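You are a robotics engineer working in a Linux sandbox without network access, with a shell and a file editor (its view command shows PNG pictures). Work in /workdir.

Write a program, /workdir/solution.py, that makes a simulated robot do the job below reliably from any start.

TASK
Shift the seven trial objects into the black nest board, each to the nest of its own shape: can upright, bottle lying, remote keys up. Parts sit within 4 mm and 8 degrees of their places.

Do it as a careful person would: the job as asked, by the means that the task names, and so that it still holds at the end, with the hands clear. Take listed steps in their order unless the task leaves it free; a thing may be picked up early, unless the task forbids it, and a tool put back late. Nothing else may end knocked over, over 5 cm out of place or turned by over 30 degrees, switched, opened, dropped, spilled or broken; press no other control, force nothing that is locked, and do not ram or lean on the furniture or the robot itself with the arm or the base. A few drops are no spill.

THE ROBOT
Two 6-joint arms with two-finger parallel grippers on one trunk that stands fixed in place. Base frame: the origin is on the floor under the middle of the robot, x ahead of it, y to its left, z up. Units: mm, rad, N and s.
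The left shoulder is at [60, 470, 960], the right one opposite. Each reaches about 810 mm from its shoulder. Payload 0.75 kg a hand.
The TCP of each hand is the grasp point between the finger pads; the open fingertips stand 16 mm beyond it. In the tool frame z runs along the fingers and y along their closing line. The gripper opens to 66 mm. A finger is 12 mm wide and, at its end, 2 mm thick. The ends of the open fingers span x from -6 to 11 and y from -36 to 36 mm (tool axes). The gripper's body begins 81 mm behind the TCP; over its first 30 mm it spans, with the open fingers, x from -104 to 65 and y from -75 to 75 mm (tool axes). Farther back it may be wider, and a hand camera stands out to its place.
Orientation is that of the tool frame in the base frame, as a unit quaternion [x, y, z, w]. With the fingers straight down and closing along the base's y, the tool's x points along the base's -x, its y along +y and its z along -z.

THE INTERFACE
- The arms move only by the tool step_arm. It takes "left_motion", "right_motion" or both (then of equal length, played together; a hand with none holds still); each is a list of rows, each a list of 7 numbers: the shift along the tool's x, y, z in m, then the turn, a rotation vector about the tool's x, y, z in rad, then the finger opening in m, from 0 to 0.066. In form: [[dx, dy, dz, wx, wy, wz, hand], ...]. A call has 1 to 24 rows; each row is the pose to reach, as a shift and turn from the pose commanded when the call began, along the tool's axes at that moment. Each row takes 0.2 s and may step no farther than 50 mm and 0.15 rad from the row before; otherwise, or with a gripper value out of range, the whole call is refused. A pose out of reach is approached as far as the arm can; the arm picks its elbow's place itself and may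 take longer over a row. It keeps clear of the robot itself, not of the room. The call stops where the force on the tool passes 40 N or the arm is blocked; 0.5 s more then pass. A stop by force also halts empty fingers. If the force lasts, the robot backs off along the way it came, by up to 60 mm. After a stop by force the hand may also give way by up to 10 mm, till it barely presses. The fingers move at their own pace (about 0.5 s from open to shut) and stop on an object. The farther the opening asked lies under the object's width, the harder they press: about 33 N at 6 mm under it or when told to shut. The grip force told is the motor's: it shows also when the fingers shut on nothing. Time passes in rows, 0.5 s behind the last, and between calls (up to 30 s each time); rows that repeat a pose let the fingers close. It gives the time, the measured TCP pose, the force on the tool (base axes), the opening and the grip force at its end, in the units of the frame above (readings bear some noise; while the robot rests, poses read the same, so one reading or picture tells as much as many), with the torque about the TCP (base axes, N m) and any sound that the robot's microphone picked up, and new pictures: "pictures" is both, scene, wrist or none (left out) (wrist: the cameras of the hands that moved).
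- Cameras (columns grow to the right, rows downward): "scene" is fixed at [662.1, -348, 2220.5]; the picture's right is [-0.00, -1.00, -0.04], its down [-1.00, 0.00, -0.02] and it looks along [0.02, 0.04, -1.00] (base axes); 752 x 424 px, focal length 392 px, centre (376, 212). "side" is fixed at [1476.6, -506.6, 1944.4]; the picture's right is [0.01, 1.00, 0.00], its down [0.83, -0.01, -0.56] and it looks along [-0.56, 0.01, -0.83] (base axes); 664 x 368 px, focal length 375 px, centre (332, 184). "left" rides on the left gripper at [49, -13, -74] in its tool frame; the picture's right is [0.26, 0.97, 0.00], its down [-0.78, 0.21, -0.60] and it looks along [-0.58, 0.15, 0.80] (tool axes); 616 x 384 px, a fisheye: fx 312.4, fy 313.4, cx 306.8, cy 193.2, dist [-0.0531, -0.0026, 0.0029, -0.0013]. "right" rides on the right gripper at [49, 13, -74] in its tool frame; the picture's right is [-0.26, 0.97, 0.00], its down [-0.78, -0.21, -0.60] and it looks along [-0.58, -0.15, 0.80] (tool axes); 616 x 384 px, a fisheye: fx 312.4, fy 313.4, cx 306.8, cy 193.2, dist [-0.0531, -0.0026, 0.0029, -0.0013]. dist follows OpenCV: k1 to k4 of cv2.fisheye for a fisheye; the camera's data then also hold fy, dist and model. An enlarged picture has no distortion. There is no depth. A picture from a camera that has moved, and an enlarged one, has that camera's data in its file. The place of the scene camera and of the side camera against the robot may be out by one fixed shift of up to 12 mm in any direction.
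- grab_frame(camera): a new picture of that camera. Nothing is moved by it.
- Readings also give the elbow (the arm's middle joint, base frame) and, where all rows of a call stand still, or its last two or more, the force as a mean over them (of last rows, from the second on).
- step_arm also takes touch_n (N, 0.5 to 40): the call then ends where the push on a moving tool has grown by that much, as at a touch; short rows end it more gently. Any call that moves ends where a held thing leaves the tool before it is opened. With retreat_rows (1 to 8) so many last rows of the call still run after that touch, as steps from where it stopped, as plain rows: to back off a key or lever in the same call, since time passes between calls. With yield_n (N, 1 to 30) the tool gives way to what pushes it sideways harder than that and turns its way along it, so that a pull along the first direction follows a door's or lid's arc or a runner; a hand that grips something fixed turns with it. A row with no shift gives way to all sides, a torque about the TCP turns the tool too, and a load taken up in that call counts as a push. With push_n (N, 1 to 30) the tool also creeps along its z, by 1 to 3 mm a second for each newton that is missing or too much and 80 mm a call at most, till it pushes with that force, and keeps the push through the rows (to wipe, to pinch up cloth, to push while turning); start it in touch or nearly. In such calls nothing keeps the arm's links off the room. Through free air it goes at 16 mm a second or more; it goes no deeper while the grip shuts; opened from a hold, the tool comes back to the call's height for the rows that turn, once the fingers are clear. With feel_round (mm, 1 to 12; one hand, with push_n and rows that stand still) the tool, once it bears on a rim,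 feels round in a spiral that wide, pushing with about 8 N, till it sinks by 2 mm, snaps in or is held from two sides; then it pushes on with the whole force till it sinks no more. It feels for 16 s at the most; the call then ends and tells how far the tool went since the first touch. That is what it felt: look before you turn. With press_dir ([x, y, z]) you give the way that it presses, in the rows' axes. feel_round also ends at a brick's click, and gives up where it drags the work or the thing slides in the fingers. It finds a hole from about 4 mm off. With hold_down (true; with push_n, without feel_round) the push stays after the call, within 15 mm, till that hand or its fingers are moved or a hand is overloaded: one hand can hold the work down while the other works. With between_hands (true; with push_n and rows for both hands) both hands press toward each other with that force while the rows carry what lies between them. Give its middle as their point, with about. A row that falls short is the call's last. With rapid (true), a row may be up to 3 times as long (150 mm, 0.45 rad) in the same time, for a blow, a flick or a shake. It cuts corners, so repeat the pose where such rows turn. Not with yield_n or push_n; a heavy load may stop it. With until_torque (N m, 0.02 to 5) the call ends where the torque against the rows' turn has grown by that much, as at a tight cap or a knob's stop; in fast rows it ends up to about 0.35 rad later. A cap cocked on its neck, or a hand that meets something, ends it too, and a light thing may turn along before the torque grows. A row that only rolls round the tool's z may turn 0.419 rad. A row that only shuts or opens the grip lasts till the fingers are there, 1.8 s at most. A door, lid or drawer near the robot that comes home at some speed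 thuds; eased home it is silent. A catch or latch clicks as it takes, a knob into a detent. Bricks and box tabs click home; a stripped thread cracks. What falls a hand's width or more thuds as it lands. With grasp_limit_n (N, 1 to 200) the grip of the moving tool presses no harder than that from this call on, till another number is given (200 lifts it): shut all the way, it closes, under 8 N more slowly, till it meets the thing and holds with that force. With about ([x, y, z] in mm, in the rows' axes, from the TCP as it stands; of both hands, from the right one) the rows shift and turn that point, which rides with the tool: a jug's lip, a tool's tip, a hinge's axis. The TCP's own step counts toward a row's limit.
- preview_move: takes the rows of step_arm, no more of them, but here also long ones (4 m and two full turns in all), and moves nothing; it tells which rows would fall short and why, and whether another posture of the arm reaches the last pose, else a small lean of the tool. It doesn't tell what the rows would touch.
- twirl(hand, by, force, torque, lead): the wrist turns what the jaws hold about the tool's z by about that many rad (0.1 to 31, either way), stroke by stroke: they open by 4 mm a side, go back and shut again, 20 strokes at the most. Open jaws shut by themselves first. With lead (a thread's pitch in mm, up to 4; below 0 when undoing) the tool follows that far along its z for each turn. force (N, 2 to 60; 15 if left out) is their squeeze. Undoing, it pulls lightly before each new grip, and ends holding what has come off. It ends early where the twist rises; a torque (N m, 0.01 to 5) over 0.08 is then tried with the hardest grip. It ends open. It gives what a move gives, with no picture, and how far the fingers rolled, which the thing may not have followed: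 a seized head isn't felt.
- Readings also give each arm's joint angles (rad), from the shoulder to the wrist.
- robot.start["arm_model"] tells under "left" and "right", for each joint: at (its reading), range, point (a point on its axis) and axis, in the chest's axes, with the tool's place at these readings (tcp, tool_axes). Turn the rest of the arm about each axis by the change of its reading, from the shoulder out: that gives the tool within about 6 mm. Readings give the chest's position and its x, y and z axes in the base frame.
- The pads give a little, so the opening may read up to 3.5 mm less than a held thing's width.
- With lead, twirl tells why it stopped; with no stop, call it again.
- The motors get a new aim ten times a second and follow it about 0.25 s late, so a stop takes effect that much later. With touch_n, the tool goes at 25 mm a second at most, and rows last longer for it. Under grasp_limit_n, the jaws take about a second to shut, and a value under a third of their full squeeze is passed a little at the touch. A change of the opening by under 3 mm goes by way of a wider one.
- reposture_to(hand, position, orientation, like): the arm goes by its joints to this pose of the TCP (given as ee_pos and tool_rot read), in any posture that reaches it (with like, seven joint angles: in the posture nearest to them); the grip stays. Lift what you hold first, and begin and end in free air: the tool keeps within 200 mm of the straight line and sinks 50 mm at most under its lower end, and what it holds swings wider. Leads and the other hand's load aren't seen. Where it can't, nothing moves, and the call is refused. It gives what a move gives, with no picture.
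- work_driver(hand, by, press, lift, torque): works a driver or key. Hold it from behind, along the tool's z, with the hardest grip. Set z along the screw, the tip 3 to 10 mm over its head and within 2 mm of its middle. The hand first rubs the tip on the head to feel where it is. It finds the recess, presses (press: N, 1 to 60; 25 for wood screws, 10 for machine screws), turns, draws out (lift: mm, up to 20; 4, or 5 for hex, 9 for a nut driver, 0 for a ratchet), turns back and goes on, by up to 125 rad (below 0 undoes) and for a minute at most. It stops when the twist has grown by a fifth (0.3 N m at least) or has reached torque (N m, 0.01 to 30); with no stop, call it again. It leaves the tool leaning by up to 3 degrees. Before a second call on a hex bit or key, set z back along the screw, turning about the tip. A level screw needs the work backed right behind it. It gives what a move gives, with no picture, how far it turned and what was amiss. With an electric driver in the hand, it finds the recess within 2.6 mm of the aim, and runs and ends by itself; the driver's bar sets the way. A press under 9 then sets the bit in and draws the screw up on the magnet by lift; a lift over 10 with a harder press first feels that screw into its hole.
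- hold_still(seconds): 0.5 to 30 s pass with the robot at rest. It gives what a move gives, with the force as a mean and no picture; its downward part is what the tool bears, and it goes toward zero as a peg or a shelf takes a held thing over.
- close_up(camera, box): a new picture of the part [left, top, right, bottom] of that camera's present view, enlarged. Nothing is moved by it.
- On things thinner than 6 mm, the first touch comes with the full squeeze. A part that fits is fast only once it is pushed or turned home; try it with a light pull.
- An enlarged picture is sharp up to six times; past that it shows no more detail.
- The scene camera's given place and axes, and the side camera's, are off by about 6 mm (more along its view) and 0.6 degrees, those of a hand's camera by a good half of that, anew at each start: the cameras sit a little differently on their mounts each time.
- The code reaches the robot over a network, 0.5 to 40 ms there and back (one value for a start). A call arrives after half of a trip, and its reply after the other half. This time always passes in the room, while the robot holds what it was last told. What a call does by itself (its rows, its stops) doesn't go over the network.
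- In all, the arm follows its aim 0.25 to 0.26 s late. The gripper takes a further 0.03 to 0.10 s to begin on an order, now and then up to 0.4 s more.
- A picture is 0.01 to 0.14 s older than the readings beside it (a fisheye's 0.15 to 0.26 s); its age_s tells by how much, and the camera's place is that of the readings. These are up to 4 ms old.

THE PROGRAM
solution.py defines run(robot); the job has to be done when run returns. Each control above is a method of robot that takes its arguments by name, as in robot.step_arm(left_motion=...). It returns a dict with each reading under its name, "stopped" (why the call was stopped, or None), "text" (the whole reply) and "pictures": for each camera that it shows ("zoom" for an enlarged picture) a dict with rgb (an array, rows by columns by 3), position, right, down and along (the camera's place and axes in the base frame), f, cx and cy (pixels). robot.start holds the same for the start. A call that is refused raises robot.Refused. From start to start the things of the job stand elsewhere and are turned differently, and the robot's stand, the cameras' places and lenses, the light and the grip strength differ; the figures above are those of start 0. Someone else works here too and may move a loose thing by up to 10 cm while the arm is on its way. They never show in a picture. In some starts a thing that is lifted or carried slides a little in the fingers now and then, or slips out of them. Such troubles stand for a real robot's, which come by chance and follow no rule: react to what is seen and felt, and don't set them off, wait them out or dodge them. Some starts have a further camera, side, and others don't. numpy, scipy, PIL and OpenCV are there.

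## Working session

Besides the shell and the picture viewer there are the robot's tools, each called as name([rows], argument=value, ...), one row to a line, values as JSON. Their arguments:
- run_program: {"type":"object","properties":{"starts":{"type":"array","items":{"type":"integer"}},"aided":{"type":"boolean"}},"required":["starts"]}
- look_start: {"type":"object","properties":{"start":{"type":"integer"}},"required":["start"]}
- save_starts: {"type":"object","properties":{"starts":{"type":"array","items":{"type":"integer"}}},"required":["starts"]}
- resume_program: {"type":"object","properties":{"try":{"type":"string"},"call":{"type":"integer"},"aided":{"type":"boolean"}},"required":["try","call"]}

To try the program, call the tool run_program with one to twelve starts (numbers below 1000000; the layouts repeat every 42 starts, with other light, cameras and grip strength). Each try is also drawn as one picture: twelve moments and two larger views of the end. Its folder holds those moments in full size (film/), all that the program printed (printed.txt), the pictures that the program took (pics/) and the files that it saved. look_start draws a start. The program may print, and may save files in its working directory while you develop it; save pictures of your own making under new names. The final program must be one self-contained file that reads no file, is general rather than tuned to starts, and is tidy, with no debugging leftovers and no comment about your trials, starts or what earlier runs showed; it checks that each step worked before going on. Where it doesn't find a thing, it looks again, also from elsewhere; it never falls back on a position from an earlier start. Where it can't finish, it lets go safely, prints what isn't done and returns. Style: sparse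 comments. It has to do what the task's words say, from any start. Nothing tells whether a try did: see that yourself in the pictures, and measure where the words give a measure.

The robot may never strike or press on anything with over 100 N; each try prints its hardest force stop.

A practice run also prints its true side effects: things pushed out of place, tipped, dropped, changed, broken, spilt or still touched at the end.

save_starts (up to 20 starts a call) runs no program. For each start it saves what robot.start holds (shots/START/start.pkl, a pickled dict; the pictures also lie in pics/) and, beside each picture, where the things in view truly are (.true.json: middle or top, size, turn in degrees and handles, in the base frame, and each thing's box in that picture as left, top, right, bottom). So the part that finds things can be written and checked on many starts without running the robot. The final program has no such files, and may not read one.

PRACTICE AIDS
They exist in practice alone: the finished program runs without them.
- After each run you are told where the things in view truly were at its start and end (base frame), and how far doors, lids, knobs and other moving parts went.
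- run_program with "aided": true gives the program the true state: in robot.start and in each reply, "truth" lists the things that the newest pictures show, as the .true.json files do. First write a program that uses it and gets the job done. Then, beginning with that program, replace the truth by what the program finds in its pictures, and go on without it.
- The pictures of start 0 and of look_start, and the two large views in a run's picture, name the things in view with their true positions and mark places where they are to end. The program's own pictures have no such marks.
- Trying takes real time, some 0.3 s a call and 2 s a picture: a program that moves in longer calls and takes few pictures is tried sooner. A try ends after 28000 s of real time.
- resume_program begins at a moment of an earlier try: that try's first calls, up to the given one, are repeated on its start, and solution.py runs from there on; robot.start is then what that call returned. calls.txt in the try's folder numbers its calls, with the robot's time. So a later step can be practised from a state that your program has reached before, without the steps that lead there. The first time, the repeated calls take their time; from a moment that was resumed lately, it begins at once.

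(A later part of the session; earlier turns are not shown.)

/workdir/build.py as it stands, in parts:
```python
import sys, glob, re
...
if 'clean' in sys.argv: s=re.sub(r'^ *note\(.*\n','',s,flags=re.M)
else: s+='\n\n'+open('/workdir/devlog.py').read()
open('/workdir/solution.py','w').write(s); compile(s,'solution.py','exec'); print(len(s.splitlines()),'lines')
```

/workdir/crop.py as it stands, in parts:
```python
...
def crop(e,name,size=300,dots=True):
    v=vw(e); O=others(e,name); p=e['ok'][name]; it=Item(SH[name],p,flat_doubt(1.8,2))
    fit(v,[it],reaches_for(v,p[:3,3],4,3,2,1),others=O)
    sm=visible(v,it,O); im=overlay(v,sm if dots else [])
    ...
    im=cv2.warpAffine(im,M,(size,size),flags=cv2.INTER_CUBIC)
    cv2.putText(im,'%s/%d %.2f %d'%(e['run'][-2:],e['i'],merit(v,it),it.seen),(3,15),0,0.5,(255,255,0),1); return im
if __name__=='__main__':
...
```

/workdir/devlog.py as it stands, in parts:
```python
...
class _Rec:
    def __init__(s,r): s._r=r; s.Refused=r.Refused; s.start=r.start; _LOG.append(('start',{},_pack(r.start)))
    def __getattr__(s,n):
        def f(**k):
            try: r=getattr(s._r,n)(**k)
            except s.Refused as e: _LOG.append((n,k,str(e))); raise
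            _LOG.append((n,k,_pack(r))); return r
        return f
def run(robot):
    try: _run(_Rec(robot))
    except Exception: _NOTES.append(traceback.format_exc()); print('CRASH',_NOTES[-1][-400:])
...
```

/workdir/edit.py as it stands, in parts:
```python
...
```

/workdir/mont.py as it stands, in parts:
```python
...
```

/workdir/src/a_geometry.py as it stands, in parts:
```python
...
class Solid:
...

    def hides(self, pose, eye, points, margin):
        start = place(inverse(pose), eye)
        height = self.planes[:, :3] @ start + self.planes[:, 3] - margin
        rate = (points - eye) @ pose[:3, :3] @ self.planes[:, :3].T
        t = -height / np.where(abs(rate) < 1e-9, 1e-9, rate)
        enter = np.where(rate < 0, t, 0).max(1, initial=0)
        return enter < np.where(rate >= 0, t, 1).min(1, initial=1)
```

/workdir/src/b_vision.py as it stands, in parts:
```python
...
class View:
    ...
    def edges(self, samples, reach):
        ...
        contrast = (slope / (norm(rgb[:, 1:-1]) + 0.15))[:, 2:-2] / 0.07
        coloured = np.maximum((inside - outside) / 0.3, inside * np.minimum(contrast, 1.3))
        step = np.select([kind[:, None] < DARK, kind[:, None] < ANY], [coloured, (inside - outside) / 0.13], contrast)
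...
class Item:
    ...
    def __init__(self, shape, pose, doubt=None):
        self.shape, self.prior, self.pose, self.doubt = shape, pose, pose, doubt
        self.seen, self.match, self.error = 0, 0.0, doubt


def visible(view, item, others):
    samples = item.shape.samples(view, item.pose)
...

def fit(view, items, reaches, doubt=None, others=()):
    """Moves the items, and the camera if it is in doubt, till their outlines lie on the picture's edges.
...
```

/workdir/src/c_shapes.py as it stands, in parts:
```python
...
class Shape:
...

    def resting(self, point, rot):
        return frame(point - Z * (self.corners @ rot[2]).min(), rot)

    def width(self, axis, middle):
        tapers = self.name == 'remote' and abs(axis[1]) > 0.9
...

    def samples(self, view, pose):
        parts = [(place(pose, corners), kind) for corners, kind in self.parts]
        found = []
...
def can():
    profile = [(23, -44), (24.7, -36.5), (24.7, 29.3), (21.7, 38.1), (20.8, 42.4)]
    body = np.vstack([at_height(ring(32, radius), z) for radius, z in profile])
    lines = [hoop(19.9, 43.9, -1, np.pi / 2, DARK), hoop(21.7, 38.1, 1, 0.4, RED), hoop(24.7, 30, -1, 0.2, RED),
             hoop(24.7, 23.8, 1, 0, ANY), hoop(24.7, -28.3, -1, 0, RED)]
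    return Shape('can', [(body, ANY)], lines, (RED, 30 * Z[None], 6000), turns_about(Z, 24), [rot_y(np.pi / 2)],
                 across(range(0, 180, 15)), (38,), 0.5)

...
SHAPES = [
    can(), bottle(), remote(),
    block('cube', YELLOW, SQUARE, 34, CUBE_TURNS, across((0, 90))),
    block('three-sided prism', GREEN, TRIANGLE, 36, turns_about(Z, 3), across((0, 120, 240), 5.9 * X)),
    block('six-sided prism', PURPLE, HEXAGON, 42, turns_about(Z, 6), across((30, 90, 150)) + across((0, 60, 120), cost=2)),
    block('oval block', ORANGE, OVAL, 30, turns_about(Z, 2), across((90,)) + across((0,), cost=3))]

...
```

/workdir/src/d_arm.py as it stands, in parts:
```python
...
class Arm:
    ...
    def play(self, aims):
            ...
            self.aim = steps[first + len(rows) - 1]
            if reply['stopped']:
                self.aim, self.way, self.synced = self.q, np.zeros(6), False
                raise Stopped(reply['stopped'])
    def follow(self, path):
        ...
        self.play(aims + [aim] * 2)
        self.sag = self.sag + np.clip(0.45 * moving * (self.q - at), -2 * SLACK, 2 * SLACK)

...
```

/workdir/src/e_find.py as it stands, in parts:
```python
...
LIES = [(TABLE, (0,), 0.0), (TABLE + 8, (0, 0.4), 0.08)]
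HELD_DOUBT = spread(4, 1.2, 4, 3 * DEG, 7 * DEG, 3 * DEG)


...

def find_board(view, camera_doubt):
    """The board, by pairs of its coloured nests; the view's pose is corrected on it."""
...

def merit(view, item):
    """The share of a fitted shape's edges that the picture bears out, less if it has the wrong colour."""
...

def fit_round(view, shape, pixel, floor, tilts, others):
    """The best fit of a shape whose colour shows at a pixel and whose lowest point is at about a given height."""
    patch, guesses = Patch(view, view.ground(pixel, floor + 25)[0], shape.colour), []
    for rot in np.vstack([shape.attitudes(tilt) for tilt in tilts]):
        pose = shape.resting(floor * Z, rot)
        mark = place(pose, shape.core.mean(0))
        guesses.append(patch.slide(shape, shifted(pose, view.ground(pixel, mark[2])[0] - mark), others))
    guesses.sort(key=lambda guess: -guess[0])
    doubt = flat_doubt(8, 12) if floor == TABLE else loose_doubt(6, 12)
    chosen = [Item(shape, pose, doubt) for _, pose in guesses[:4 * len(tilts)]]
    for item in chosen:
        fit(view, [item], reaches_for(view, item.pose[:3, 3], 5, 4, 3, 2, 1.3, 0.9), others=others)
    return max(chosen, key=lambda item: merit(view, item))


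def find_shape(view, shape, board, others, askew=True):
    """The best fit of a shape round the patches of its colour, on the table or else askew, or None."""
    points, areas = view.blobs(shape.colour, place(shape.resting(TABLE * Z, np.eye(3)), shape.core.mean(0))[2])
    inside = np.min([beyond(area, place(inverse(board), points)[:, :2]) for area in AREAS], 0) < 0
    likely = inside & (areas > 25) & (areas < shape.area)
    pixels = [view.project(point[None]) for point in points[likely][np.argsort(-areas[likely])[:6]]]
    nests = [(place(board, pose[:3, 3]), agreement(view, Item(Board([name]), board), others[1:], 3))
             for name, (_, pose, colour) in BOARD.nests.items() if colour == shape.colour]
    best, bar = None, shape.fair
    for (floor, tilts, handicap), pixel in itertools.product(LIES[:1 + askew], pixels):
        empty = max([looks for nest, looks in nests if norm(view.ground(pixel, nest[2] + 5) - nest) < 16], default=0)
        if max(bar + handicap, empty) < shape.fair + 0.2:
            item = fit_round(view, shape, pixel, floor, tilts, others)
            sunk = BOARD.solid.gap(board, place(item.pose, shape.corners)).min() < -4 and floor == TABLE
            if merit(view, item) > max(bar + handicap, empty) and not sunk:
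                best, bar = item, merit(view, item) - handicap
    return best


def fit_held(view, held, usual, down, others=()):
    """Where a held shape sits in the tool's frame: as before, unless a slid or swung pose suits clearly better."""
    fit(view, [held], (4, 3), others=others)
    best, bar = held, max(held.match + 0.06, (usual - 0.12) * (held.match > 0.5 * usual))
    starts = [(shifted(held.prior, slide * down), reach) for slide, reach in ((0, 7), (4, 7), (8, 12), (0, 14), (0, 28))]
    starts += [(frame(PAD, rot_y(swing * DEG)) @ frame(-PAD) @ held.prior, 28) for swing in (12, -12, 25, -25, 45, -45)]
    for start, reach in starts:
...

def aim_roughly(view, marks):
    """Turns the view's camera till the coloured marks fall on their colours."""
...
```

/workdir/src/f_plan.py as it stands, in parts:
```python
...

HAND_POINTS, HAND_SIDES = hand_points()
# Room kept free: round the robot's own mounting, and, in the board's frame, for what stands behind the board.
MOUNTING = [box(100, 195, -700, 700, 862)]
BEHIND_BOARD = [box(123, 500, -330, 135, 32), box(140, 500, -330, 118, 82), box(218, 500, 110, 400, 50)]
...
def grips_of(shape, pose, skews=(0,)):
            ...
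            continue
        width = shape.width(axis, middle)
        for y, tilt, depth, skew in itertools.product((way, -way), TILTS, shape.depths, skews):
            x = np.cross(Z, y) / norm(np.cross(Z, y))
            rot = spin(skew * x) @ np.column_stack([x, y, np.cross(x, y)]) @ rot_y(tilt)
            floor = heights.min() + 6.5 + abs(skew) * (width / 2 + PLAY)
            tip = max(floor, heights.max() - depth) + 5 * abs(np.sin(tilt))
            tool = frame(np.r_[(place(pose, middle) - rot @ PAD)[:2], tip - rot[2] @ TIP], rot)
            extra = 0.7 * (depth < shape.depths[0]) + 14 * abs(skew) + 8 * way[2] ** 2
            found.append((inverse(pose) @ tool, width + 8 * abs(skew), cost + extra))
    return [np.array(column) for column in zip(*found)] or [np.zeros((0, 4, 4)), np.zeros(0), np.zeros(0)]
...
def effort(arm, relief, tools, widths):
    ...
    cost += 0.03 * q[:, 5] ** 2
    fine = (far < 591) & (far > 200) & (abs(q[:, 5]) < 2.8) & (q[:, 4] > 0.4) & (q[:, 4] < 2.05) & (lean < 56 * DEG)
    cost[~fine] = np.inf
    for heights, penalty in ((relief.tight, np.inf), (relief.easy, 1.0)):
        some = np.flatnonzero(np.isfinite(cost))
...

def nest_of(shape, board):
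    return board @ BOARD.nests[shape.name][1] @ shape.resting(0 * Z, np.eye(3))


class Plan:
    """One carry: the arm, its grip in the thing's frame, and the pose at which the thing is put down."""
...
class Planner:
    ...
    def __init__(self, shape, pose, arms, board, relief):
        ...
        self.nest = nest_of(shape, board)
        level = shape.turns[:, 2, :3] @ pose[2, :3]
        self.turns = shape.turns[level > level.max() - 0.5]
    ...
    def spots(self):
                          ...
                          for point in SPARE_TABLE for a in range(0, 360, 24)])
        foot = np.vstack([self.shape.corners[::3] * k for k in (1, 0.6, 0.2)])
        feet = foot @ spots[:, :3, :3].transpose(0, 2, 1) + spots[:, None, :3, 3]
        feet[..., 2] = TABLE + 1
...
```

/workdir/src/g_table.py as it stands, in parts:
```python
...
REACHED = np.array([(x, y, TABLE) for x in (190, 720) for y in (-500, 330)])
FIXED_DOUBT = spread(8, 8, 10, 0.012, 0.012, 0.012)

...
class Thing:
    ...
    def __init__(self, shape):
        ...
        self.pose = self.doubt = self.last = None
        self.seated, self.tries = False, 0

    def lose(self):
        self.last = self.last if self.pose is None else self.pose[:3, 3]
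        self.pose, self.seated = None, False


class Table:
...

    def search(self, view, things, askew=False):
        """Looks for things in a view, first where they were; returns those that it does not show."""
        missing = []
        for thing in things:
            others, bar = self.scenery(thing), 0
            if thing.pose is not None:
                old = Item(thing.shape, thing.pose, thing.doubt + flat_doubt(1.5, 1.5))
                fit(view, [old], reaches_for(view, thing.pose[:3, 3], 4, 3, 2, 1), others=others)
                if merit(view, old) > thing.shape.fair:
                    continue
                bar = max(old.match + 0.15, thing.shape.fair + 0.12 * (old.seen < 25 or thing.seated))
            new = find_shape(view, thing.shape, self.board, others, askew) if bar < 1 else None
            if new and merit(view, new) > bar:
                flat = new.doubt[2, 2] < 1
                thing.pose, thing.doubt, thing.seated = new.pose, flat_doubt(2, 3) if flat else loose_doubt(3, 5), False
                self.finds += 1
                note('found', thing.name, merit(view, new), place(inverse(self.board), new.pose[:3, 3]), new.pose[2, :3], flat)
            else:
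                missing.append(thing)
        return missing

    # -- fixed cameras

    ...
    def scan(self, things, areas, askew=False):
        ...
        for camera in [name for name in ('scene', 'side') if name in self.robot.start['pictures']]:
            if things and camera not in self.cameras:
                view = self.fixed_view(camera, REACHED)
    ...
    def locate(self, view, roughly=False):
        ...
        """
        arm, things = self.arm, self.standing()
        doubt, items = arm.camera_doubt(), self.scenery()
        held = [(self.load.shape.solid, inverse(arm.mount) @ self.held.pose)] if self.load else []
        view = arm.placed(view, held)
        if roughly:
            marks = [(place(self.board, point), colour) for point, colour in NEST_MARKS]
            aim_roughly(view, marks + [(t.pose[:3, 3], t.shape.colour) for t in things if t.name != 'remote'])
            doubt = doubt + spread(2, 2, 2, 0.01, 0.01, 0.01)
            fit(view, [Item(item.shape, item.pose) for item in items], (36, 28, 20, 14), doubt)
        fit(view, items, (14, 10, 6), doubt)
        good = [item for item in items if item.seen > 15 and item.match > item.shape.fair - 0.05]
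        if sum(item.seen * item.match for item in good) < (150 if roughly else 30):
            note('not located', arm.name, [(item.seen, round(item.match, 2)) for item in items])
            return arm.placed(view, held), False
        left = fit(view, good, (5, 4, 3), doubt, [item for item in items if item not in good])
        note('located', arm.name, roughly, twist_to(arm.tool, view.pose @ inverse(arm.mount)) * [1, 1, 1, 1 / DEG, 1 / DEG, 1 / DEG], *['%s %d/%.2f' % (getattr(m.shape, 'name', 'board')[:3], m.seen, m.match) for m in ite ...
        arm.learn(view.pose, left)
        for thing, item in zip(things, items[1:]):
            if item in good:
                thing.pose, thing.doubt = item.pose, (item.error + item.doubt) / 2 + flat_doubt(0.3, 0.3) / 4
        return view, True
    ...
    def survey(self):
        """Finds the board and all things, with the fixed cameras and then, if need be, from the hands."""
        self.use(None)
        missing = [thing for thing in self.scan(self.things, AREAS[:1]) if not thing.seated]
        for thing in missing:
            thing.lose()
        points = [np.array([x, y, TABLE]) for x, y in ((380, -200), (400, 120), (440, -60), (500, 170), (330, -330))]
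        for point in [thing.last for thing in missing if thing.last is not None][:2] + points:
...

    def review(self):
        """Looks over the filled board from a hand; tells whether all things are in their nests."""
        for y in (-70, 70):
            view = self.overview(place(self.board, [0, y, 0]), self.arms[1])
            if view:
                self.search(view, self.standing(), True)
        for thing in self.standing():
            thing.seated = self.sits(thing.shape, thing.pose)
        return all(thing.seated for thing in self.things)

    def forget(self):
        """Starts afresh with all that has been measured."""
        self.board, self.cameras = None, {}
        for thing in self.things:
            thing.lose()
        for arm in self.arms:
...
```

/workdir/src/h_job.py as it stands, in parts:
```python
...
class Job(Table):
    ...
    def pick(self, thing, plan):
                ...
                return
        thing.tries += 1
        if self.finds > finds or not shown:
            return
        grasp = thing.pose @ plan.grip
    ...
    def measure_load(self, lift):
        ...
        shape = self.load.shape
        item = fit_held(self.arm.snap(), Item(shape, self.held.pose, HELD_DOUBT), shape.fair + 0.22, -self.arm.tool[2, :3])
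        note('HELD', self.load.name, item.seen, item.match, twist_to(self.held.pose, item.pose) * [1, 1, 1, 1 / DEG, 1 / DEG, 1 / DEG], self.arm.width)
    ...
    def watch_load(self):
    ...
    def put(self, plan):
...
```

```bash
cd /workdir && cp -r src src_015 && cat > e1.py <<'E'
from edit import *
sub('a_geometry.py','''    def hides(self, pose, eye, points, margin):
        start = place(inverse(pose), eye)
        height = self.planes[:, :3] @ start + self.planes[:, 3] - margin
        rate = (points - eye) @ pose[:3, :3] @ self.planes[:, :3].T
        t = -height / np.where(abs(rate) < 1e-9, 1e-9, rate)
        enter = np.where(rate < 0, t, 0).max(1, initial=0)
        return enter < np.where(rate >= 0, t, 1).min(1, initial=1)
''','''    def crossing(self, starts, ways, margin=0.0):
        """Where lines enter and leave the body, in lengths of their directions."""
        height = starts @ self.planes[:, :3].T + self.planes[:, 3] - margin
        rate = ways @ self.planes[:, :3].T + 1e-9
        t = -height / rate
        return np.where(rate < 0, t, -np.inf).max(-1), np.where(rate > 0, t, np.inf).min(-1)

    def hides(self, pose, eye, points, margin):
        enter, leave = self.crossing(place(inverse(pose), eye), (points - eye) @ pose[:3, :3], margin)
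        return np.maximum(enter, 0) < np.minimum(leave, 1)

    def span(self, points, way):
        """The body's width along a direction, over the lines through some points."""
        enter, leave = self.crossing(points, way)
        return max(0, leave[enter < leave].max(initial=-np.inf) - enter[enter < leave].min(initial=np.inf))
''')
sub('b_vision.py',"coloured = np.maximum((inside - outside) / 0.3, inside * np.minimum(contrast, 1.3))",
 "coloured = np.maximum((inside - outside) / 0.3, np.minimum(contrast * (0.6 + 0.4 * inside), 1.05 + 0.25 * inside))")
cut('b_vision.py','def visible(','def fit(','''def in_sight(view, points, item, others):
    """Which of an item's points lie in the picture and behind nothing else."""
    clear = view.shows(view.project(points))
    screens = [(solid, view.pose @ pose) for solid, pose in view.screens]
    for solid, pose in screens + [(m.shape.solid, m.pose) for m in others if m is not item and m.shape.solid]:
        clear[clear] = ~solid.hides(pose, view.eye, points[clear], 2.5)
    return clear


def visible(view, item, others):
    samples = item.shape.samples(view, item.pose)
    return samples[in_sight(view, samples[:, :3], item, others)]


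''')
cut('c_shapes.py','    def width(self','    def samples(self, view, pose):\n        parts','')
sub('c_shapes.py',"""    lines = [hoop(19.9, 43.9, -1, np.pi / 2, DARK), hoop(21.7, 38.1, 1, 0.4, RED), hoop(24.7, 30, -1, 0.2, RED),
             hoop(24.7, 23.8, 1, 0, ANY), hoop(24.7, -28.3, -1, 0, RED)]""",
"""    lines = [hoop(19.8, 43.8, -1, np.pi / 2, DARK), hoop(21.7, 38.1, 1, 0.4, RED), hoop(24.7, 29.8, -1, 0.2, RED),
             hoop(24.7, 23.8, 1, 0, ANY), hoop(24.7, -28.3, -1, 0, RED)]""")
sub('c_shapes.py',"(21.7, 38.1), (20.8, 42.4)]","(21.7, 38.1), (20.9, 43)]")
sub('c_shapes.py',"""turns_about(Z, 3), across((0, 120, 240), 5.9 * X)),""","""turns_about(Z, 3),
          across((0, 120, 240), 5.9 * X) + across((90, 210, 330), 10.5 * Y, 4)),""")
sub('c_shapes.py',"""turns_about(Z, 6), across((30, 90, 150)) + across((0, 60, 120), cost=2)),""","""turns_about(Z, 6),
          across((30, 90, 150)) + across((0, 60, 120), cost=2)),""")
sub('c_shapes.py',"""    def samples(self, view, pose):
        found = [np.zeros((0, 6))]""","""    def sunk(self, points):
        \"\"\"How deep any of some points, given in the board's frame, lies in the board or the table.\"\"\"
        flat = points[:, :2]
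        hollow = np.min([beyond(outline, place(inverse(pose), points)[:, :2]) for outline, pose, _ in self.nests.values()], 0) < 5
        over = (abs(flat) < self.corners.max(0)[:2] - 4).all(1)
        return (over * np.where(hollow, NEST_FLOOR, BOARD_TOP) - points[:, 2]).max()

    def samples(self, view, pose):
        found = [np.zeros((0, 6))]""")
sub('d_arm.py',"""            if reply['stopped']:
                self.aim, self.way, self.synced""","""            self.synced = self.synced and 'out of reach' not in reply['text']
            if reply['stopped']:
                self.aim, self.way, self.synced""")
sub('d_arm.py',"""        self.sag = self.sag + np.clip(""","""        self.synced = self.synced and abs(self.q - at).max() < 0.045
        self.sag = self.sag + np.clip(""")
sub('e_find.py',"""HELD_DOUBT = spread(4, 1.2, 4, 3 * DEG, 7 * DEG, 3 * DEG)
""","""GRIPPED_DOUBT = spread(1.8, 1.2, 1.8, 1.5 * DEG, 2 * DEG, 1.5 * DEG)
SWUNG_DOUBT = spread(4, 1.2, 4, 3 * DEG, 7 * DEG, 3 * DEG)
SEATED_DOUBT = spread(1.2, 1.2, 0.7, DEG, DEG, 1.8 * DEG)
""")
sub('e_find.py',"def find_board(","""def nest_of(shape, board):
    return board @ BOARD.nests[shape.name][1] @ shape.resting(0 * Z, np.eye(3))


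def find_board(""")
cut('f_plan.py','def nest_of(','class Plan:','')
cut('e_find.py','def merit(','def fit_round(','''def appraise(view, item, others, *mm):
    """Fits a shape and gives it a merit: the share of its edges that the picture bears out, less if its colour is wrong."""
    fit(view, [item], reaches_for(view, item.pose[:3, 3], *mm), others=others)
    core = place(item.pose, item.shape.core)
    core = core[in_sight(view, core, item, [other for other in others if other.shape is not BOARD])]
    colour = view.tint(core, item.shape.colour).mean() if item.shape.solidly and len(core) else 1
    item.merit = item.match * min(1, 0.3 + 1.3 * colour) * min(1, item.seen / 25)
    return item


''')
sub('b_vision.py',"self.seen, self.match, self.error = 0, 0.0, doubt","self.seen, self.match, self.merit, self.error = 0, 0.0, 0.0, doubt")
cut('e_find.py','def fit_round(','def aim_roughly(','''def fit_round(view, shape, pixel, floor, tilts, others):
    """The best fits of a shape whose colour shows at a pixel and whose lowest point is at about a given height."""
    patch, guesses = Patch(view, view.ground(pixel, floor + 25)[0], shape.colour), []
    for rot in np.vstack([shape.attitudes(tilt) for tilt in tilts]):
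        pose = shape.resting(floor * Z, rot)
        mark = place(pose, shape.core.mean(0))
        guesses.append(patch.slide(shape, shifted(pose, view.ground(pixel, mark[2])[0] - mark), others))
    guesses.sort(key=lambda guess: -guess[0])
    doubt = flat_doubt(8, 12) if floor == TABLE else loose_doubt(6, 12)
    return [appraise(view, Item(shape, pose, doubt), others, 5, 4, 3, 2, 1.3, 0.9) for _, pose in guesses[:4 * len(tilts)]]


def find_shape(view, shape, board, others, askew=True):
    """The best fit of a shape in its nest or round the patches of its colour, on the table or else askew, or None."""
    points, areas = view.blobs(shape.colour, place(shape.resting(TABLE * Z, np.eye(3)), shape.core.mean(0))[2])
    inside = np.min([beyond(area, place(inverse(board), points)[:, :2]) for area in AREAS], 0) < 0
    likely = inside & (areas > 25) & (areas < shape.area)
    pixels = [view.project(point[None]) for point in points[likely][np.argsort(-areas[likely])[:6]]]
    nests = {name: (place(board, pose[:3, 3]), agreement(view, Item(Board([name]), board), others[1:], 3))
             for name, (_, pose, colour) in BOARD.nests.items() if colour == shape.colour or name == shape.name}
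    best, bar = None, shape.fair
    seated = appraise(view, Item(shape, nest_of(shape, board), SEATED_DOUBT), others, 3, 2, 1.3, 0.9)
    if seated.merit > max(bar, nests[shape.name][1] + 0.1):
        best, bar = seated, seated.merit
    for (floor, tilts, handicap), pixel in itertools.product(LIES[:1 + askew], pixels):
        empty = max([looks for nest, looks in nests.values() if norm(view.ground(pixel, nest[2] + 5) - nest) < 16], default=0)
        if max(bar + handicap, empty) < shape.fair + 0.2:
            for item in fit_round(view, shape, pixel, floor, tilts, others):
                points = place(inverse(board) @ item.pose, np.r_[shape.corners, shape.corners / 2])
                if item.merit > max(bar + handicap, empty) and BOARD.sunk(points) < 4:
                    best, bar = item, item.merit - handicap
    return best


def fit_held(view, held, usual, down, others=()):
    """Where a held shape sits in the tool's frame: as before, unless a slid or swung pose suits clearly better."""
    fit(view, [held], (4, 3), others=others)
    slid = GRIPPED_DOUBT + np.pad(9 * np.outer(down, down), (0, 3))
    starts = [(shifted(held.prior, slide * down), slid, reach, 0.06) for slide, reach in ((0, 7), (0, 14), (4, 7), (8, 12))]
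    starts += [(frame(PAD, rot_y(swing * DEG)) @ frame(-PAD) @ held.prior, SWUNG_DOUBT, 28, 0.15)
               for swing in (0, 12, -12, 25, -25, 45, -45)]
    best, least = held, (usual - 0.12) * (held.match > 0.5 * usual)
    for start, doubt, reach, margin in starts:
        if best.match < usual - margin:
            item = Item(held.shape, start, doubt)
            fit(view, [item], np.geomspace(reach, 3, 7), others=others)
            if item.match > max(least, best.match + margin * (best.doubt is not doubt)) and item.seen > 0.5 * held.seen:
                best = item
    return best


''')
sub('f_plan.py',"""        width = shape.width(axis, middle)
""","")
sub('f_plan.py',"""            floor = heights.min() + 6.5 + abs(skew) * (width / 2 + PLAY)
""","""            floor = heights.min() + 6.5 + abs(skew) * (np.ptp(shape.corners @ axis) / 2 + PLAY)
""")
sub('f_plan.py',"""            tool = frame(np.r_[(place(pose, middle) - rot @ PAD)[:2], tip - rot[2] @ TIP], rot)
""","""            grip = inverse(pose) @ frame(np.r_[(place(pose, middle) - rot @ PAD)[:2], tip - rot[2] @ TIP], rot)
""")
sub('f_plan.py',"found.append((inverse(pose) @ tool, width + 8 * abs(skew), cost + extra))","found.append((grip, shape.solid.span(place(grip, PAD_POINTS), grip[:3, 1]), cost + extra))")
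sub('f_plan.py',"HAND_POINTS, HAND_SIDES = hand_points()\n","HAND_POINTS, HAND_SIDES = hand_points()\nPAD_POINTS = np.array([(PAD[0] + x, 0, z) for x in (-5, 0, 5) for z in (2, PAD[2], TIP[2])])\n")
sub('f_plan.py',"""    fine = (far < 591) & (far > 200) & (abs(q[:, 5]) < 2.8) & (q[:, 4] > 0.4) & (q[:, 4] < 2.05) & (lean < 56 * DEG)
    cost[~fine] = np.inf
""","""    fine = (q[:, 1] < 1.13) & (q[:, 4] > 0.4) & (q[:, 4] < 2.05) & (abs(q[:, 5]) < 2.8)
    cost[~fine | (far > 591) | (far < 200) | (lean > 56 * DEG)] = np.inf
""")
sub('f_plan.py',"""        foot = np.vstack([self.shape.corners[::3] * k for k in (1, 0.6, 0.2)])
""","""        foot = grid((-60, 60), (-27, 27), 0, 7)
        foot = foot[self.shape.solid.gap(frame(), foot) < 4]
""")
cut('g_table.py','    def search(','    # -- fixed cameras','''    def search(self, view, things, askew=False):
        """Looks for things in a view, first where they were; returns those that it does not show."""
        missing = []
        for thing in things:
            shape, others = thing.shape, self.scenery(thing)
            before, bar = 0.0, 0.0
            if thing.pose is not None:
                old = appraise(view, Item(shape, thing.pose, thing.doubt + flat_doubt(1.5, 1.5)), others, 4, 3, 2, 1)
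                before, bar = old.merit, max(old.match + 0.15, shape.fair + 0.12 * (old.seen < 25 or thing.seated))
            new = find_shape(view, shape, self.board, others, askew) if before < shape.fair and bar < 1 else None
            if new and new.merit > bar and (thing.pose is None or norm((new.pose - thing.pose)[:3, 3]) < STRAY):
                thing.pose, thing.seated = new.pose, new.doubt is SEATED_DOUBT
                thing.doubt = new.doubt if thing.seated else flat_doubt(2, 3) if new.doubt[2, 2] < 1 else loose_doubt(3, 5)
                self.finds += 1
                note('found', thing.name, new.merit, before, place(inverse(self.board), new.pose[:3, 3]), new.pose[2, :3], new.doubt[2, 2] ** 0.5)
            elif before < 0.77 * shape.fair:
                missing.append(thing)
        return missing

''')
sub('g_table.py',"FIXED_DOUBT = ","STRAY = 125.0\nFIXED_DOUBT = ")
cut('g_table.py','        arm, things = self.arm, self.standing()\n','        left = fit(view, good','''        arm, things = self.arm, self.standing()
        doubt = arm.camera_doubt()
        held = [(self.load.shape.solid, inverse(arm.mount) @ self.held.pose)] if self.load else []
        for widely in (False, True)[roughly:]:
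            view, items = arm.placed(view, held), self.scenery()
            if roughly:
                marks = [(place(self.board, point), colour) for point, colour in NEST_MARKS]
                aim_roughly(view, marks + [(t.pose[:3, 3], t.shape.colour) for t in things if t.name != 'remote'])
            if widely:
                doubt = doubt + spread(2.5, 2.5, 2.5, 0.01, 0.01, 0.01)
                fit(view, [Item(item.shape, item.pose) for item in items], (36, 28, 20, 14), doubt)
            fit(view, items, (14, 10, 6), doubt)
            good = [item for item in items if item.seen > 15 and item.match > item.shape.fair - 0.05 + 0.1 * widely]
            enough = sum(item.seen * item.match for item in good) > (150 if roughly else 30)
            if enough and (roughly or not widely or items[0] in good):
                break
        else:
            note('not located', arm.name, *['%d/%.2f' % (item.seen, item.match) for item in items if item.seen])
            return arm.placed(view, held), False
''')
sub('g_table.py',"note('located', arm.name, roughly,","note('located', arm.name, widely,")
sub('g_table.py',"        arm.learn(view.pose, left)","        arm.learn(view.pose, left)")
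cut('g_table.py','    def review(','    def forget(','''    def review(self):
        """Looks over the filled board from a hand; tells whether all things are in their nests."""
        unseen = self.standing()
        for x, y in ((0, -70), (0, 70), (-40, -130), (40, 130)):
            view = self.overview(place(self.board, [x, y, 0]), self.arms[1]) if unseen or x == 0 else None
            if view:
                missing = self.search(view, self.standing(), True)
                unseen = [thing for thing in unseen if thing in missing]
        for thing in unseen:
            thing.lose()
        for thing in self.standing():
            thing.seated = self.sits(thing.shape, thing.pose)
        return all(thing.seated for thing in self.things)

''')
sub('h_job.py',"Item(shape, self.held.pose, HELD_DOUBT)","Item(shape, self.held.pose, GRIPPED_DOUBT)")
sub('h_job.py',"doubt = HELD_DOUBT if before.error","doubt = GRIPPED_DOUBT if before.error")
sub('h_job.py',"plan.goal, flat_doubt(1, 1.5) + loose_doubt(0.7, 1) * plan.to_nest","plan.goal, SEATED_DOUBT if plan.to_nest else flat_doubt(1.5, 1.5)")
E
python3 e1.py && python3 build.py && sed -i 's/fit(v,\[it\],reaches_for(v,p\[:3,3\],4,3,2,1),others=O)/appraise(v,it,O,4,3,2,1)/; s/merit(v,it)/it.merit/' ev.py crop.py && python3 ev.py; cat t_find.py
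```

```text
1629 lines
bottle             217 pos [0.42 0.49 0.66 0.75 0.85] neg [0.24 0.47 0.64 0.74] [('55', 201), ('49', 148), ('49', 141), ('49', 143)]
remote             259 pos [0.53 0.66 0.8  0.89 0.98] neg [0.09 0.28 0.65 0.97] [('46', 231), ('t2', 100), ('42', 63), ('t2', 96)]
cube               207 pos [0.65 0.73 0.82 0.92 0.98] neg [0.21 0.4  0.52 0.61] [('62', 77), ('46', 77), ('64', 135), ('55', 113)]
three-sided prism  188 pos [0.69 0.79 0.82 0.92 0.98] neg [0.22 0.4  0.54 0.61] [('62', 79), ('49', 18), ('49', 13), ('64', 331)]
six-sided prism    199 pos [0.5  0.58 0.7  0.81 0.92] neg [0.19 0.36 0.43 0.56] [('46', 123), ('46', 202), ('62', 11), ('36', 178)]
oval block         205 pos [0.24 0.83 0.89 0.95 0.98] neg [0.13 0.33 0.59 0.78] [('49', 269), ('t2', 223), ('t5', 296), ('36', 132)]
can                135 pos [0.4  0.58 0.7  0.77 0.83] neg [0.21 0.47 0.75 0.92] [('55', 204), ('55', 222), ('62', 110), ('42', 13)]
from dev import *
ims=[]
def test(tag,z,T,Bt):
    t0=time.time(); v=View(z,camera_pose(z)); B,left=find_board(v,spread(8,8,10,.012,.012,.012))
    if B is None: print(tag,'no board'); return
    its=[Item(BOARD,B)]; out=[]
    for s in SHAPES:
        m=find_shape(v,s,B,its,tag[:3]=="012")
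        if m: its.append(m); out.append('%s %.2f%s %s'%(s.name[:3],merit(v,m),'' if m.doubt[2,2]<1 else '*',' '.join(map(str,off(s,inverse(Bt)@T[s.name],inverse(B)@m.pose)[[0,1,5]].round().astype(int)))) if s.name in T else '')
        else: out.append(s.name[:3]+' NONE')
    print(tag,' | '.join(out),'%.1fs'%(time.time()-t0))
    ims.append(cv2.resize(overlay(v,np.vstack([visible(v,m,its) for m in its])),(752,424)))
for f in sorted(glob.glob('runs/007_*/log.pkl')):
    L=pickle.load(open(f,'rb')); T=truths(L[0][2]['truth']); peg=[t for t in L[0][2]['truth'] if t['name']=='peg board'][0]
    Bt=frame(np.array(peg['centre'])*[1,1,0]+[-163.5,-40,750])
    for t,c,r in L:
        if t in('scene','side'): test(f[14:16]+' '+t,r['pictures']['zoom'],T,Bt)
r=Run('012'); Bt,T=pickle.load(open('layouts.pkl','rb'))[2]
for i in (4,64,103,220,299): test('012 %d'%i,r.pic(i),T,Bt)
save('v/a.png',mont(ims[-4:],2))
```

```bash
cd /workdir && cat > t_find.py <<'E'
from dev import *
ims=[]
def test(tag,z,T,Bt,askew=False):
    t0=time.time(); v=View(z,camera_pose(z)); B,left=find_board(v,spread(8,8,10,.012,.012,.012))
    if B is None: print(tag,'no board'); return
    its=[Item(BOARD,B)]; out=[]
    for s in SHAPES:
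        m=find_shape(v,s,B,its,askew)
        if m:
            its.append(m); d=norm(place(inverse(B),m.pose[:3,3])-(T[s.name]['centre']-Bt))-5.9*s.name.startswith('th') if s.name in T else -9
            out.append('%s %.2f%s %.0f'%(s.name[:3],m.merit,'S' if m.doubt is SEATED_DOUBT else '' if m.doubt[2,2]<1 else '*',d))
        else: out.append(s.name[:3]+' NONE')
    print(tag,' | '.join(out),'%.0fs'%(time.time()-t0))
def scans(f):
    L=pickle.load(open(f,'rb')); T={}
    for i,(n,k,r) in enumerate(L):
        if not isinstance(r,dict): continue
        for t in r.get('truth') or []:
            if t['name']!='can': T[NM.get(t['name'],t['name'])]=t
        if n in('scene','side') or n=='close_up' and k['camera'] in('scene','side'):
            p=r['pictures']['zoom']; p=p if n!='close_up' else dict(p,rgb=cv2.imdecode(p['rgb'],1))
            yield i,(n if n!='close_up' else k['camera']),p,dict(T),np.array(T['peg board']['centre'])*[1,1,0]+[-163.5,-40,750]
if __name__=='__main__':
    for f in sorted(glob.glob('runs/007_*/log.pkl')+glob.glob('runs/01[45]_*/log.pkl')):
        for i,cam,p,T,Bt in scans(f):
            if ('007' in f or i==3) or ('start64' in f and i in(272,274,275,334,336,337)): test('%s %d %s'%(f[5:-8][-2:],i,cam),p,T,Bt,i>200)
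E
python3 t_find.py
```

```text
t1 3 scene can 0.80 1 | bot 0.84 1 | rem 1.00 1 | cub 1.00 0 | thr 1.00 0 | six 0.96 1 | ova 1.00 1 3s
t1 4 side can 0.78 1 | bot 0.70 1 | rem 1.00 1 | cub 0.96 0 | thr 0.83 -0 | six 1.00 1 | ova 0.97 0 3s
18 3 scene can 0.76 2 | bot 0.83 2 | rem 1.00 1 | cub 0.92 0 | thr 1.00 1 | six 0.93 1 | ova 1.00 1 4s
18 4 side can 0.76 1 | bot NONE | rem 0.87 1 | cub NONE | thr NONE | six NONE | ova 0.72 1 4s
38 3 scene can 0.74 1 | bot 0.80 1 | rem 1.00 1 | cub 1.00 1 | thr 1.00 1 | six 0.92 0 | ova 1.00 0 3s
38 4 side can 0.72 1 | bot 0.77 1 | rem 1.00 1 | cub 0.98 0 | thr 1.00 0 | six 0.82 0 | ova 0.98 0 3s
t4 3 scene can 0.75 2 | bot 0.84 1 | rem 1.00 1 | cub 0.87 1 | thr 1.00 1 | six 0.96 1 | ova 1.00 1 4s
t4 4 side can 0.70 196 | bot NONE | rem 0.78 3 | cub NONE | thr NONE | six NONE | ova 0.95 2 3s
t7 3 scene can 0.77 0 | bot 0.86 0 | rem 1.00 1 | cub 0.98 0 | thr 1.00 -0 | six 0.86 0 | ova 0.98 1 3s
t7 4 side can 0.73 37 | bot 0.86 2 | rem 0.95 2 | cub 0.98 0 | thr 1.00 0 | six 0.90 0 | ova 1.00 0 3s
t2 3 scene can 0.67 1 | bot 0.79 1 | rem 1.00 1 | cub 1.00 0 | thr 1.00 0 | six 1.00 1 | ova 1.00 0 4s
36 3 scene can 0.71 3 | bot 0.79 2 | rem 0.97 1 | cub 1.00 1 | thr 0.97 -1 | six 1.00 1 | ova 1.00 1 3s
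t5 3 scene can 0.69 2 | bot 0.93 1 | rem 1.00 1 | cub 1.00 0 | thr 1.00 1 | six 0.97 1 | ova 1.00 1 3s
42 3 scene can 0.80 1 | bot 0.89 2 | rem 1.00 2 | cub 1.00 1 | thr 1.00 0 | six 0.90 1 | ova 1.00 1 3s
46 3 scene can 0.67 1 | bot 0.88 1 | rem 1.00 1 | cub 1.00 1 | thr 1.00 1 | six 1.00 1 | ova 1.00 0 4s
49 3 scene can 0.87 2 | bot 0.89 1 | rem 1.00 1 | cub 1.00 1 | thr 1.00 1 | six 0.94 1 | ova 1.00 0 3s
55 3 scene can 0.81 2 | bot 0.87 1 | rem 1.00 2 | cub 1.00 1 | thr 1.00 -1 | six 0.97 1 | ova 0.97 2 3s
62 3 scene can 0.75 2 | bot 0.88 2 | rem 1.00 1 | cub 1.00 1 | thr 1.00 1 | six 1.00 2 | ova 1.00 1 3s
64 3 scene can 0.87 1 | bot 0.88 1 | rem 1.00 2 | cub 1.00 0 | thr 1.00 0 | six 0.98 1 | ova 0.98 0 3s
64 272 scene can 0.88* 2 | bot 0.97S 0 | rem 0.93S 1 | cub 0.88S 1 | thr 1.00 1 | six 0.86S 0 | ova 0.98 0 4s
64 274 side no board
64 334 scene can 0.86* 3 | bot 0.97S 0 | rem 0.93S 1 | cub 0.88S 1 | thr 1.00 1 | six 0.90S 1 | ova 0.98 0 3s
64 336 side no board
```

```bash
cd /workdir && cat > can_far.py <<'E'
from t_find import *
ims=[]; size=200
for f in sorted(glob.glob('runs/007_*/log.pkl')+glob.glob('runs/01[45]_*/log.pkl')):
    for i,cam,p,T,Bt in scans(f):
        if '007' in f or i==3:
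            v=View(p,camera_pose(p)); B,_=find_board(v,spread(8,8,10,.012,.012,.012))
            if B is None: continue
            m=find_shape(v,SH['can'],B,[Item(BOARD,B)],False)
            if not m: continue
            sm=visible(v,m,[]); fl=v.project(sm[:,:3]); c=(fl.min(0)+fl.max(0))/2; h=np.ptp(fl,axis=0).max()/2+10
            M=np.array([[size/2/h,0,size/2-c[0]*size/2/h],[0,size/2/h,size/2-c[1]*size/2/h]])
            im=cv2.warpAffine(overlay(v,[]),M,(size,size),flags=cv2.INTER_CUBIC)
            o,ok=v.edges(sm,2.4)
            for q,a,g in zip(fl@M[:,:2].T+M[:,2],o,ok): cv2.circle(im,tuple((q*16).astype(int)),12,(0,255,0) if g and abs(a)<1.5 else (255,0,255),-1,cv2.LINE_AA,4)
            cv2.putText(im,'%s %s %.2f'%(f[5:-8][-2:],cam,m.merit),(3,15),0,0.5,(255,255,0),1); ims.append(im)
save('v/a.png',mont(ims,7))
E
python3 can_far.py
```

```text
(no output)
```

View /workdir/v/a.png

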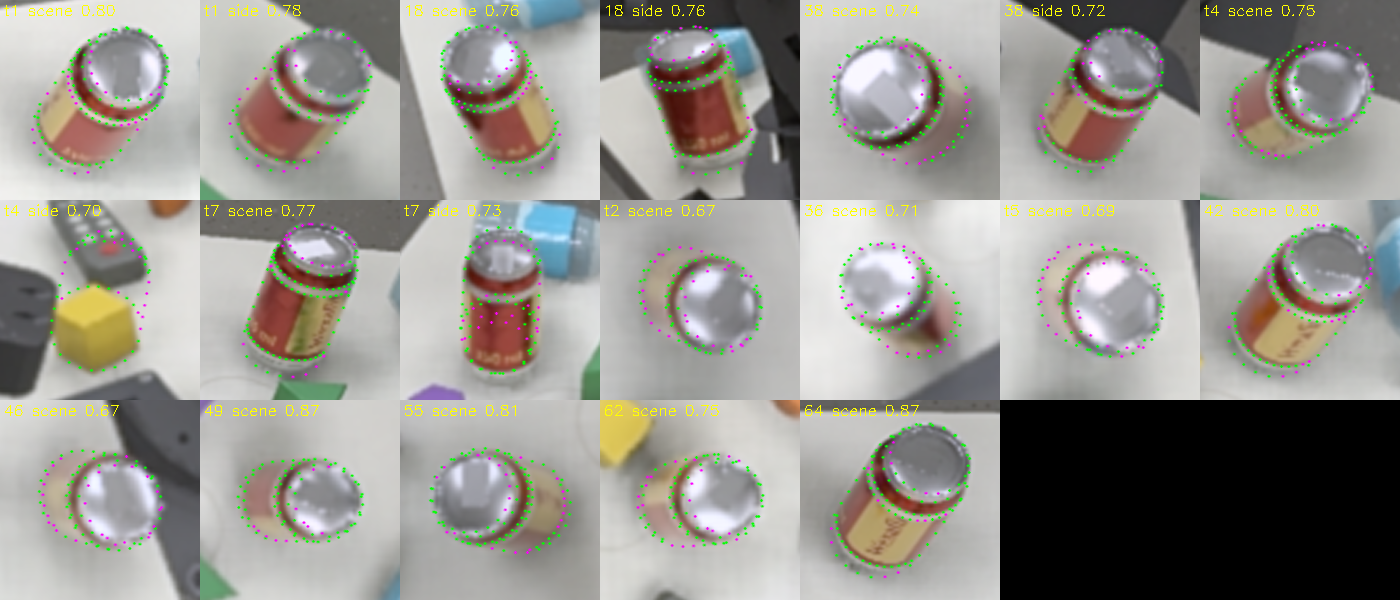

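```bash
cd /workdir && cat > e2.py <<'E'
from edit import *
sub('c_shapes.py',"(38,), 0.5)","(38,), 0.56)")
sub('c_shapes.py',"""    can(), bottle(), remote(),
    block('cube'""","""    block('cube'""")
sub('c_shapes.py',"across((0,), cost=3))]","across((0,), cost=3)),\n    remote(), bottle(), can()]")
sub('c_shapes.py',"""    def resting(self, point, rot):""","""    def uprightness(self, pose):
        \"\"\"For each of its turns, the cosine of the tilt that a pose then has.\"\"\"
        return self.turns[:, 2, :3] @ pose[2, :3]

    def resting(self, point, rot):""")
sub('f_plan.py',"level = shape.turns[:, 2, :3] @ pose[2, :3]","level = shape.uprightness(pose)")
sub('e_find.py',"""                points = place(inverse(board) @ item.pose, np.r_[shape.corners, shape.corners / 2])
                if item.merit > max(bar + handicap, empty) and BOARD.sunk(points) < 4:
                    best, bar = item, item.merit - handicap
""","""                score = item.merit - handicap - 0.07 * (shape.uprightness(item.pose).max() < 0.7)
                if score > bar and item.merit > empty and has_room(item, board, others[1:]):
                    best, bar = item, score
""")
sub('e_find.py',"def find_shape(","""def has_room(item, board, others):
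    points = place(item.pose, np.vstack([item.shape.corners * k for k in (1, 0.6, 0.2)]))
    inside = [-other.shape.solid.gap(other.pose, points).min() for other in others]
    return max([BOARD.sunk(place(inverse(board), points)), *inside]) < 4


def find_shape(""")
sub('g_table.py',"""            if things and camera not in self.cameras:""","""            if camera not in self.cameras:""")
sub('g_table.py',"""        self.use(None)
        missing = [thing for thing in self.scan(self.things, AREAS[:1]) if not thing.seated]
""","""        self.use(None)
        missing = [thing for thing in self.scan(self.things, AREAS[:1]) if not thing.seated]
        missing += [thing for thing in self.standing() if thing.refuted and norm(thing.pose[:3, 3] - thing.last) < 8]
""")
sub('g_table.py',"""        for thing in missing:
            thing.lose()
        points""","""        for thing in missing:
            thing.lose()
        points""")
sub('g_table.py',"""        self.seated, self.tries = False, 0

    def lose(self):
        self.last = self.last if self.pose is None else self.pose[:3, 3]
        self.pose, self.seated = None, False
""","""        self.seated, self.refuted, self.tries = False, False, 0

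    def lose(self, refuted=False):
        \"\"\"Forgets the pose; refuted means that a close look has shown it not to be there.\"\"\"
        self.last = self.last if self.pose is None else self.pose[:3, 3]
        self.pose, self.seated, self.refuted = None, False, refuted
""")
sub('g_table.py',"""            thing.lose()
            raise Setback('the %s is not where it was' % thing.name)""","""            thing.tries += 1
            thing.lose(refuted=True)
            raise Setback('the %s is not where it was' % thing.name)""")
sub('g_table.py',"""        for thing in unseen:
            thing.lose()""","""        for thing in unseen:
            thing.lose(refuted=True)""")
E
python3 e2.py && python3 build.py && python3 t_find.py | cut -c1-125 | grep -E 'side|64|t2|46'; cat t_plan.py; python3 -c "
import pickle; L=pickle.load(open('layouts.pkl','rb')); print(type(L),list(L)[:3] if isinstance(L,dict) else len(L))"
```

```text
1642 lines
t1 4 side cub 0.96 0 | thr 0.83 -0 | six 1.00 1 | ova 0.97 0 | rem 1.00 1 | bot 0.70 1 | can 0.78 1 4s
18 4 side cub NONE | thr NONE | six NONE | ova 0.72 1 | rem 0.87 1 | bot NONE | can 0.76 1 4s
38 4 side cub 0.98 0 | thr 1.00 0 | six 0.82 0 | ova 0.98 0 | rem 1.00 1 | bot 0.77 1 | can 0.72 1 4s
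t4 4 side cub 0.86 1 | thr NONE | six NONE | ova 0.95 2 | rem 0.84 3 | bot NONE | can NONE 3s
t7 4 side cub 0.96 0 | thr 1.00 0 | six 0.90 0 | ova 1.00 0 | rem 0.95 2 | bot 0.80 2 | can 0.80 1 4s
t2 3 scene cub 1.00 0 | thr 1.00 0 | six 1.00 1 | ova 1.00 0 | rem 1.00 1 | bot 0.79 1 | can 0.67 1 4s
46 3 scene cub 0.97 1 | thr 1.00 1 | six 1.00 1 | ova 1.00 0 | rem 1.00 1 | bot 0.88 1 | can 0.67 1 4s
64 3 scene cub 1.00 0 | thr 1.00 0 | six 0.98 1 | ova 0.98 0 | rem 1.00 2 | bot 0.88 1 | can 0.87 1 3s
64 272 scene cub 0.88S 1 | thr 1.00 1 | six 0.86S 0 | ova 0.98 0 | rem 0.93S 1 | bot 0.97S 0 | can 0.88* 2 4s
64 274 side no board
64 334 scene cub 0.88S 1 | thr 1.00 1 | six 0.90S 1 | ova 0.98 0 | rem 0.93S 1 | bot 0.97S 0 | can 0.86* 3 4s
64 336 side no board
from dev import *
from f_plan import *
import json
class R: pass
def layout(i):
    T={}
    for f in glob.glob(f'shots/{i}/pics/*.true.json'):
        j=json.load(open(f)); j=j if isinstance(j,list) else j.get('things') or j.get('truth')
        for t in j: T.setdefault(t['name'],t)
    return frame(np.array(T['peg board']['centre'])*[1,1,0]+[-163.5,-40,750]),truths(T.values())
def lean(T): return int(round(np.degrees(np.arcsin(T[2,0]))))
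if __name__=='__main__':
  for i in eval(sys.argv[1]):
    r=R(); r.start=load(i); arms=[Arm(r,h) for h in ('left','right')]; B,P=layout(i); left=set(P); out=[]; t0=time.time()
    while left and len(out)<16:
        plans={}; best=np.inf
        for n in sorted(left,key=lambda n:n!='can'):
            rel=Relief(MOUNTING+[place(B,b) for b in BEHIND_BOARD+[BOARD.corners]]+[place(P[m],SH[m].corners) for m in P if m!=n])
            pl=Planner(SH[n],arms,B,rel); bonus=5*(n=='can'); p=pl.best(pl.offers(P[n]),within=best+bonus); plans[n]=(p.cost-bonus,p); best=min(best,p.cost-bonus)
        n=min(plans,key=lambda n:plans[n][0]); p=plans[n][1]
        if not np.isfinite(p.cost): out.append('STUCK %s'%left); break
        out.append('%s%s:%s%d/%.0f'%(n[:3],'' if p.to_nest else '*',p.arm.name[0].upper(),lean(P[n]@p.grip),p.cost)); P[n]=p.goal
        if p.to_nest: left.remove(n)
    print(i,B[:2,3].round().astype(int),len(P),' '.join(out),'%.0fs'%(time.time()-t0),flush=True)
<class 'dict'> [0, 1, 2]
```

```bash
cd /workdir && python3 - <<'E'
s=open('devlog.py').read()
s=s.replace("""    def __init__(s,r): s._r=r; s.Refused=r.Refused; s.start=r.start; _LOG.append(('start',{},_pack(r.start)))
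""","""    def __init__(s,r):
        s._r=r; s.Refused=r.Refused; s.start=dict(r.start)
        if 'scene' not in (s.start.get('pictures') or {}):
            s.start['pictures']={}
            for c in ('scene','side'):
                try: s.start['pictures'].update(r.grab_frame(camera=c)['pictures'])
                except r.Refused: pass
        _LOG.append(('start',{},_pack(s.start)))
""")
open('devlog.py','w').write(s)
E
python3 build.py; sed -n 246,251p runs/015_start62/calls.txt
```

```text
1649 lines
246 464.8 s step_arm
247 465.6 s step_arm
248 468.3 s step_arm
249 470.9 s reposture_to
250 470.9 s close_up
251 472.1 s close_up
```

resume_program(try="015_start62", call=249, aided=true)

```text
start 62: the program ran to its end; ended at 577 s after 67 calls; force stops 0; side effects: none; picture: runs/016_start62/film.png
truly, at the start (base frame, mm): mini can middle [454.0, 106.0, 794.0], turned -91.0 degrees; mini bottle middle [385.0, 200.0, 768.0], turned 171.0 degrees; mini remote middle [551.0, 139.0, 759.0], turned 0.0 degrees; wooden cube middle [441.0, 45.0, 767.0], turned -8.0 degrees; three-sided prism middle [529.0, 42.0, 768.0], turned -134.0 degrees; six-sided prism middle [320.0, 29.0, 771.0], turned 104.0 degrees; oval block middle [354.0, 119.0, 765.0], turned -44.0 degrees; wooden peg middle [593.0, -70.0, 793.0], turned -90.0 degrees; peg board middle [595.0, -130.0, 764.0], turned -88.0 degrees; wooden peg middle [660.0, -128.0, 785.0], turned -90.0 degrees; tennis ball middle [584.0, -322.0, 787.0], turned -73.0 degrees; wooden peg middle [667.0, -188.0, 785.0], turned -90.0 degrees; small grey tray middle [584.0, -322.0, 761.0], turned -73.0 degrees; turntable run button middle [688.0, -5.0, 790.0], slid to -0.0 (shut 0.0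, open 2.0)
truly, at the end (base frame, mm): mini can middle [389.0, -286.0, 800.0], turned 74.0 degrees; mini bottle middle [483.0, -94.0, 774.0], turned 96.0 degrees; mini remote middle [481.0, -245.0, 765.0], turned -90.0 degrees; wooden cube middle [388.0, -221.0, 773.0], turned 180.0 degrees; three-sided prism middle [379.0, -163.0, 774.0], turned 30.0 degrees; six-sided prism middle [389.0, -110.0, 777.0], turned 90.0 degrees; oval block middle [388.0, -51.0, 771.0], turned -90.0 degrees
truly, parts that move: turntable run button slides from 0 (shut) to 2 (open) mm: -0 at the start, -0 to -0 on the way, -0 at the end; turntable platter turns from 0 (shut) to 360 (open) degrees: 0 at the start, 0 to 0 on the way, 0 at the end
All seven objects are in their nests.
```

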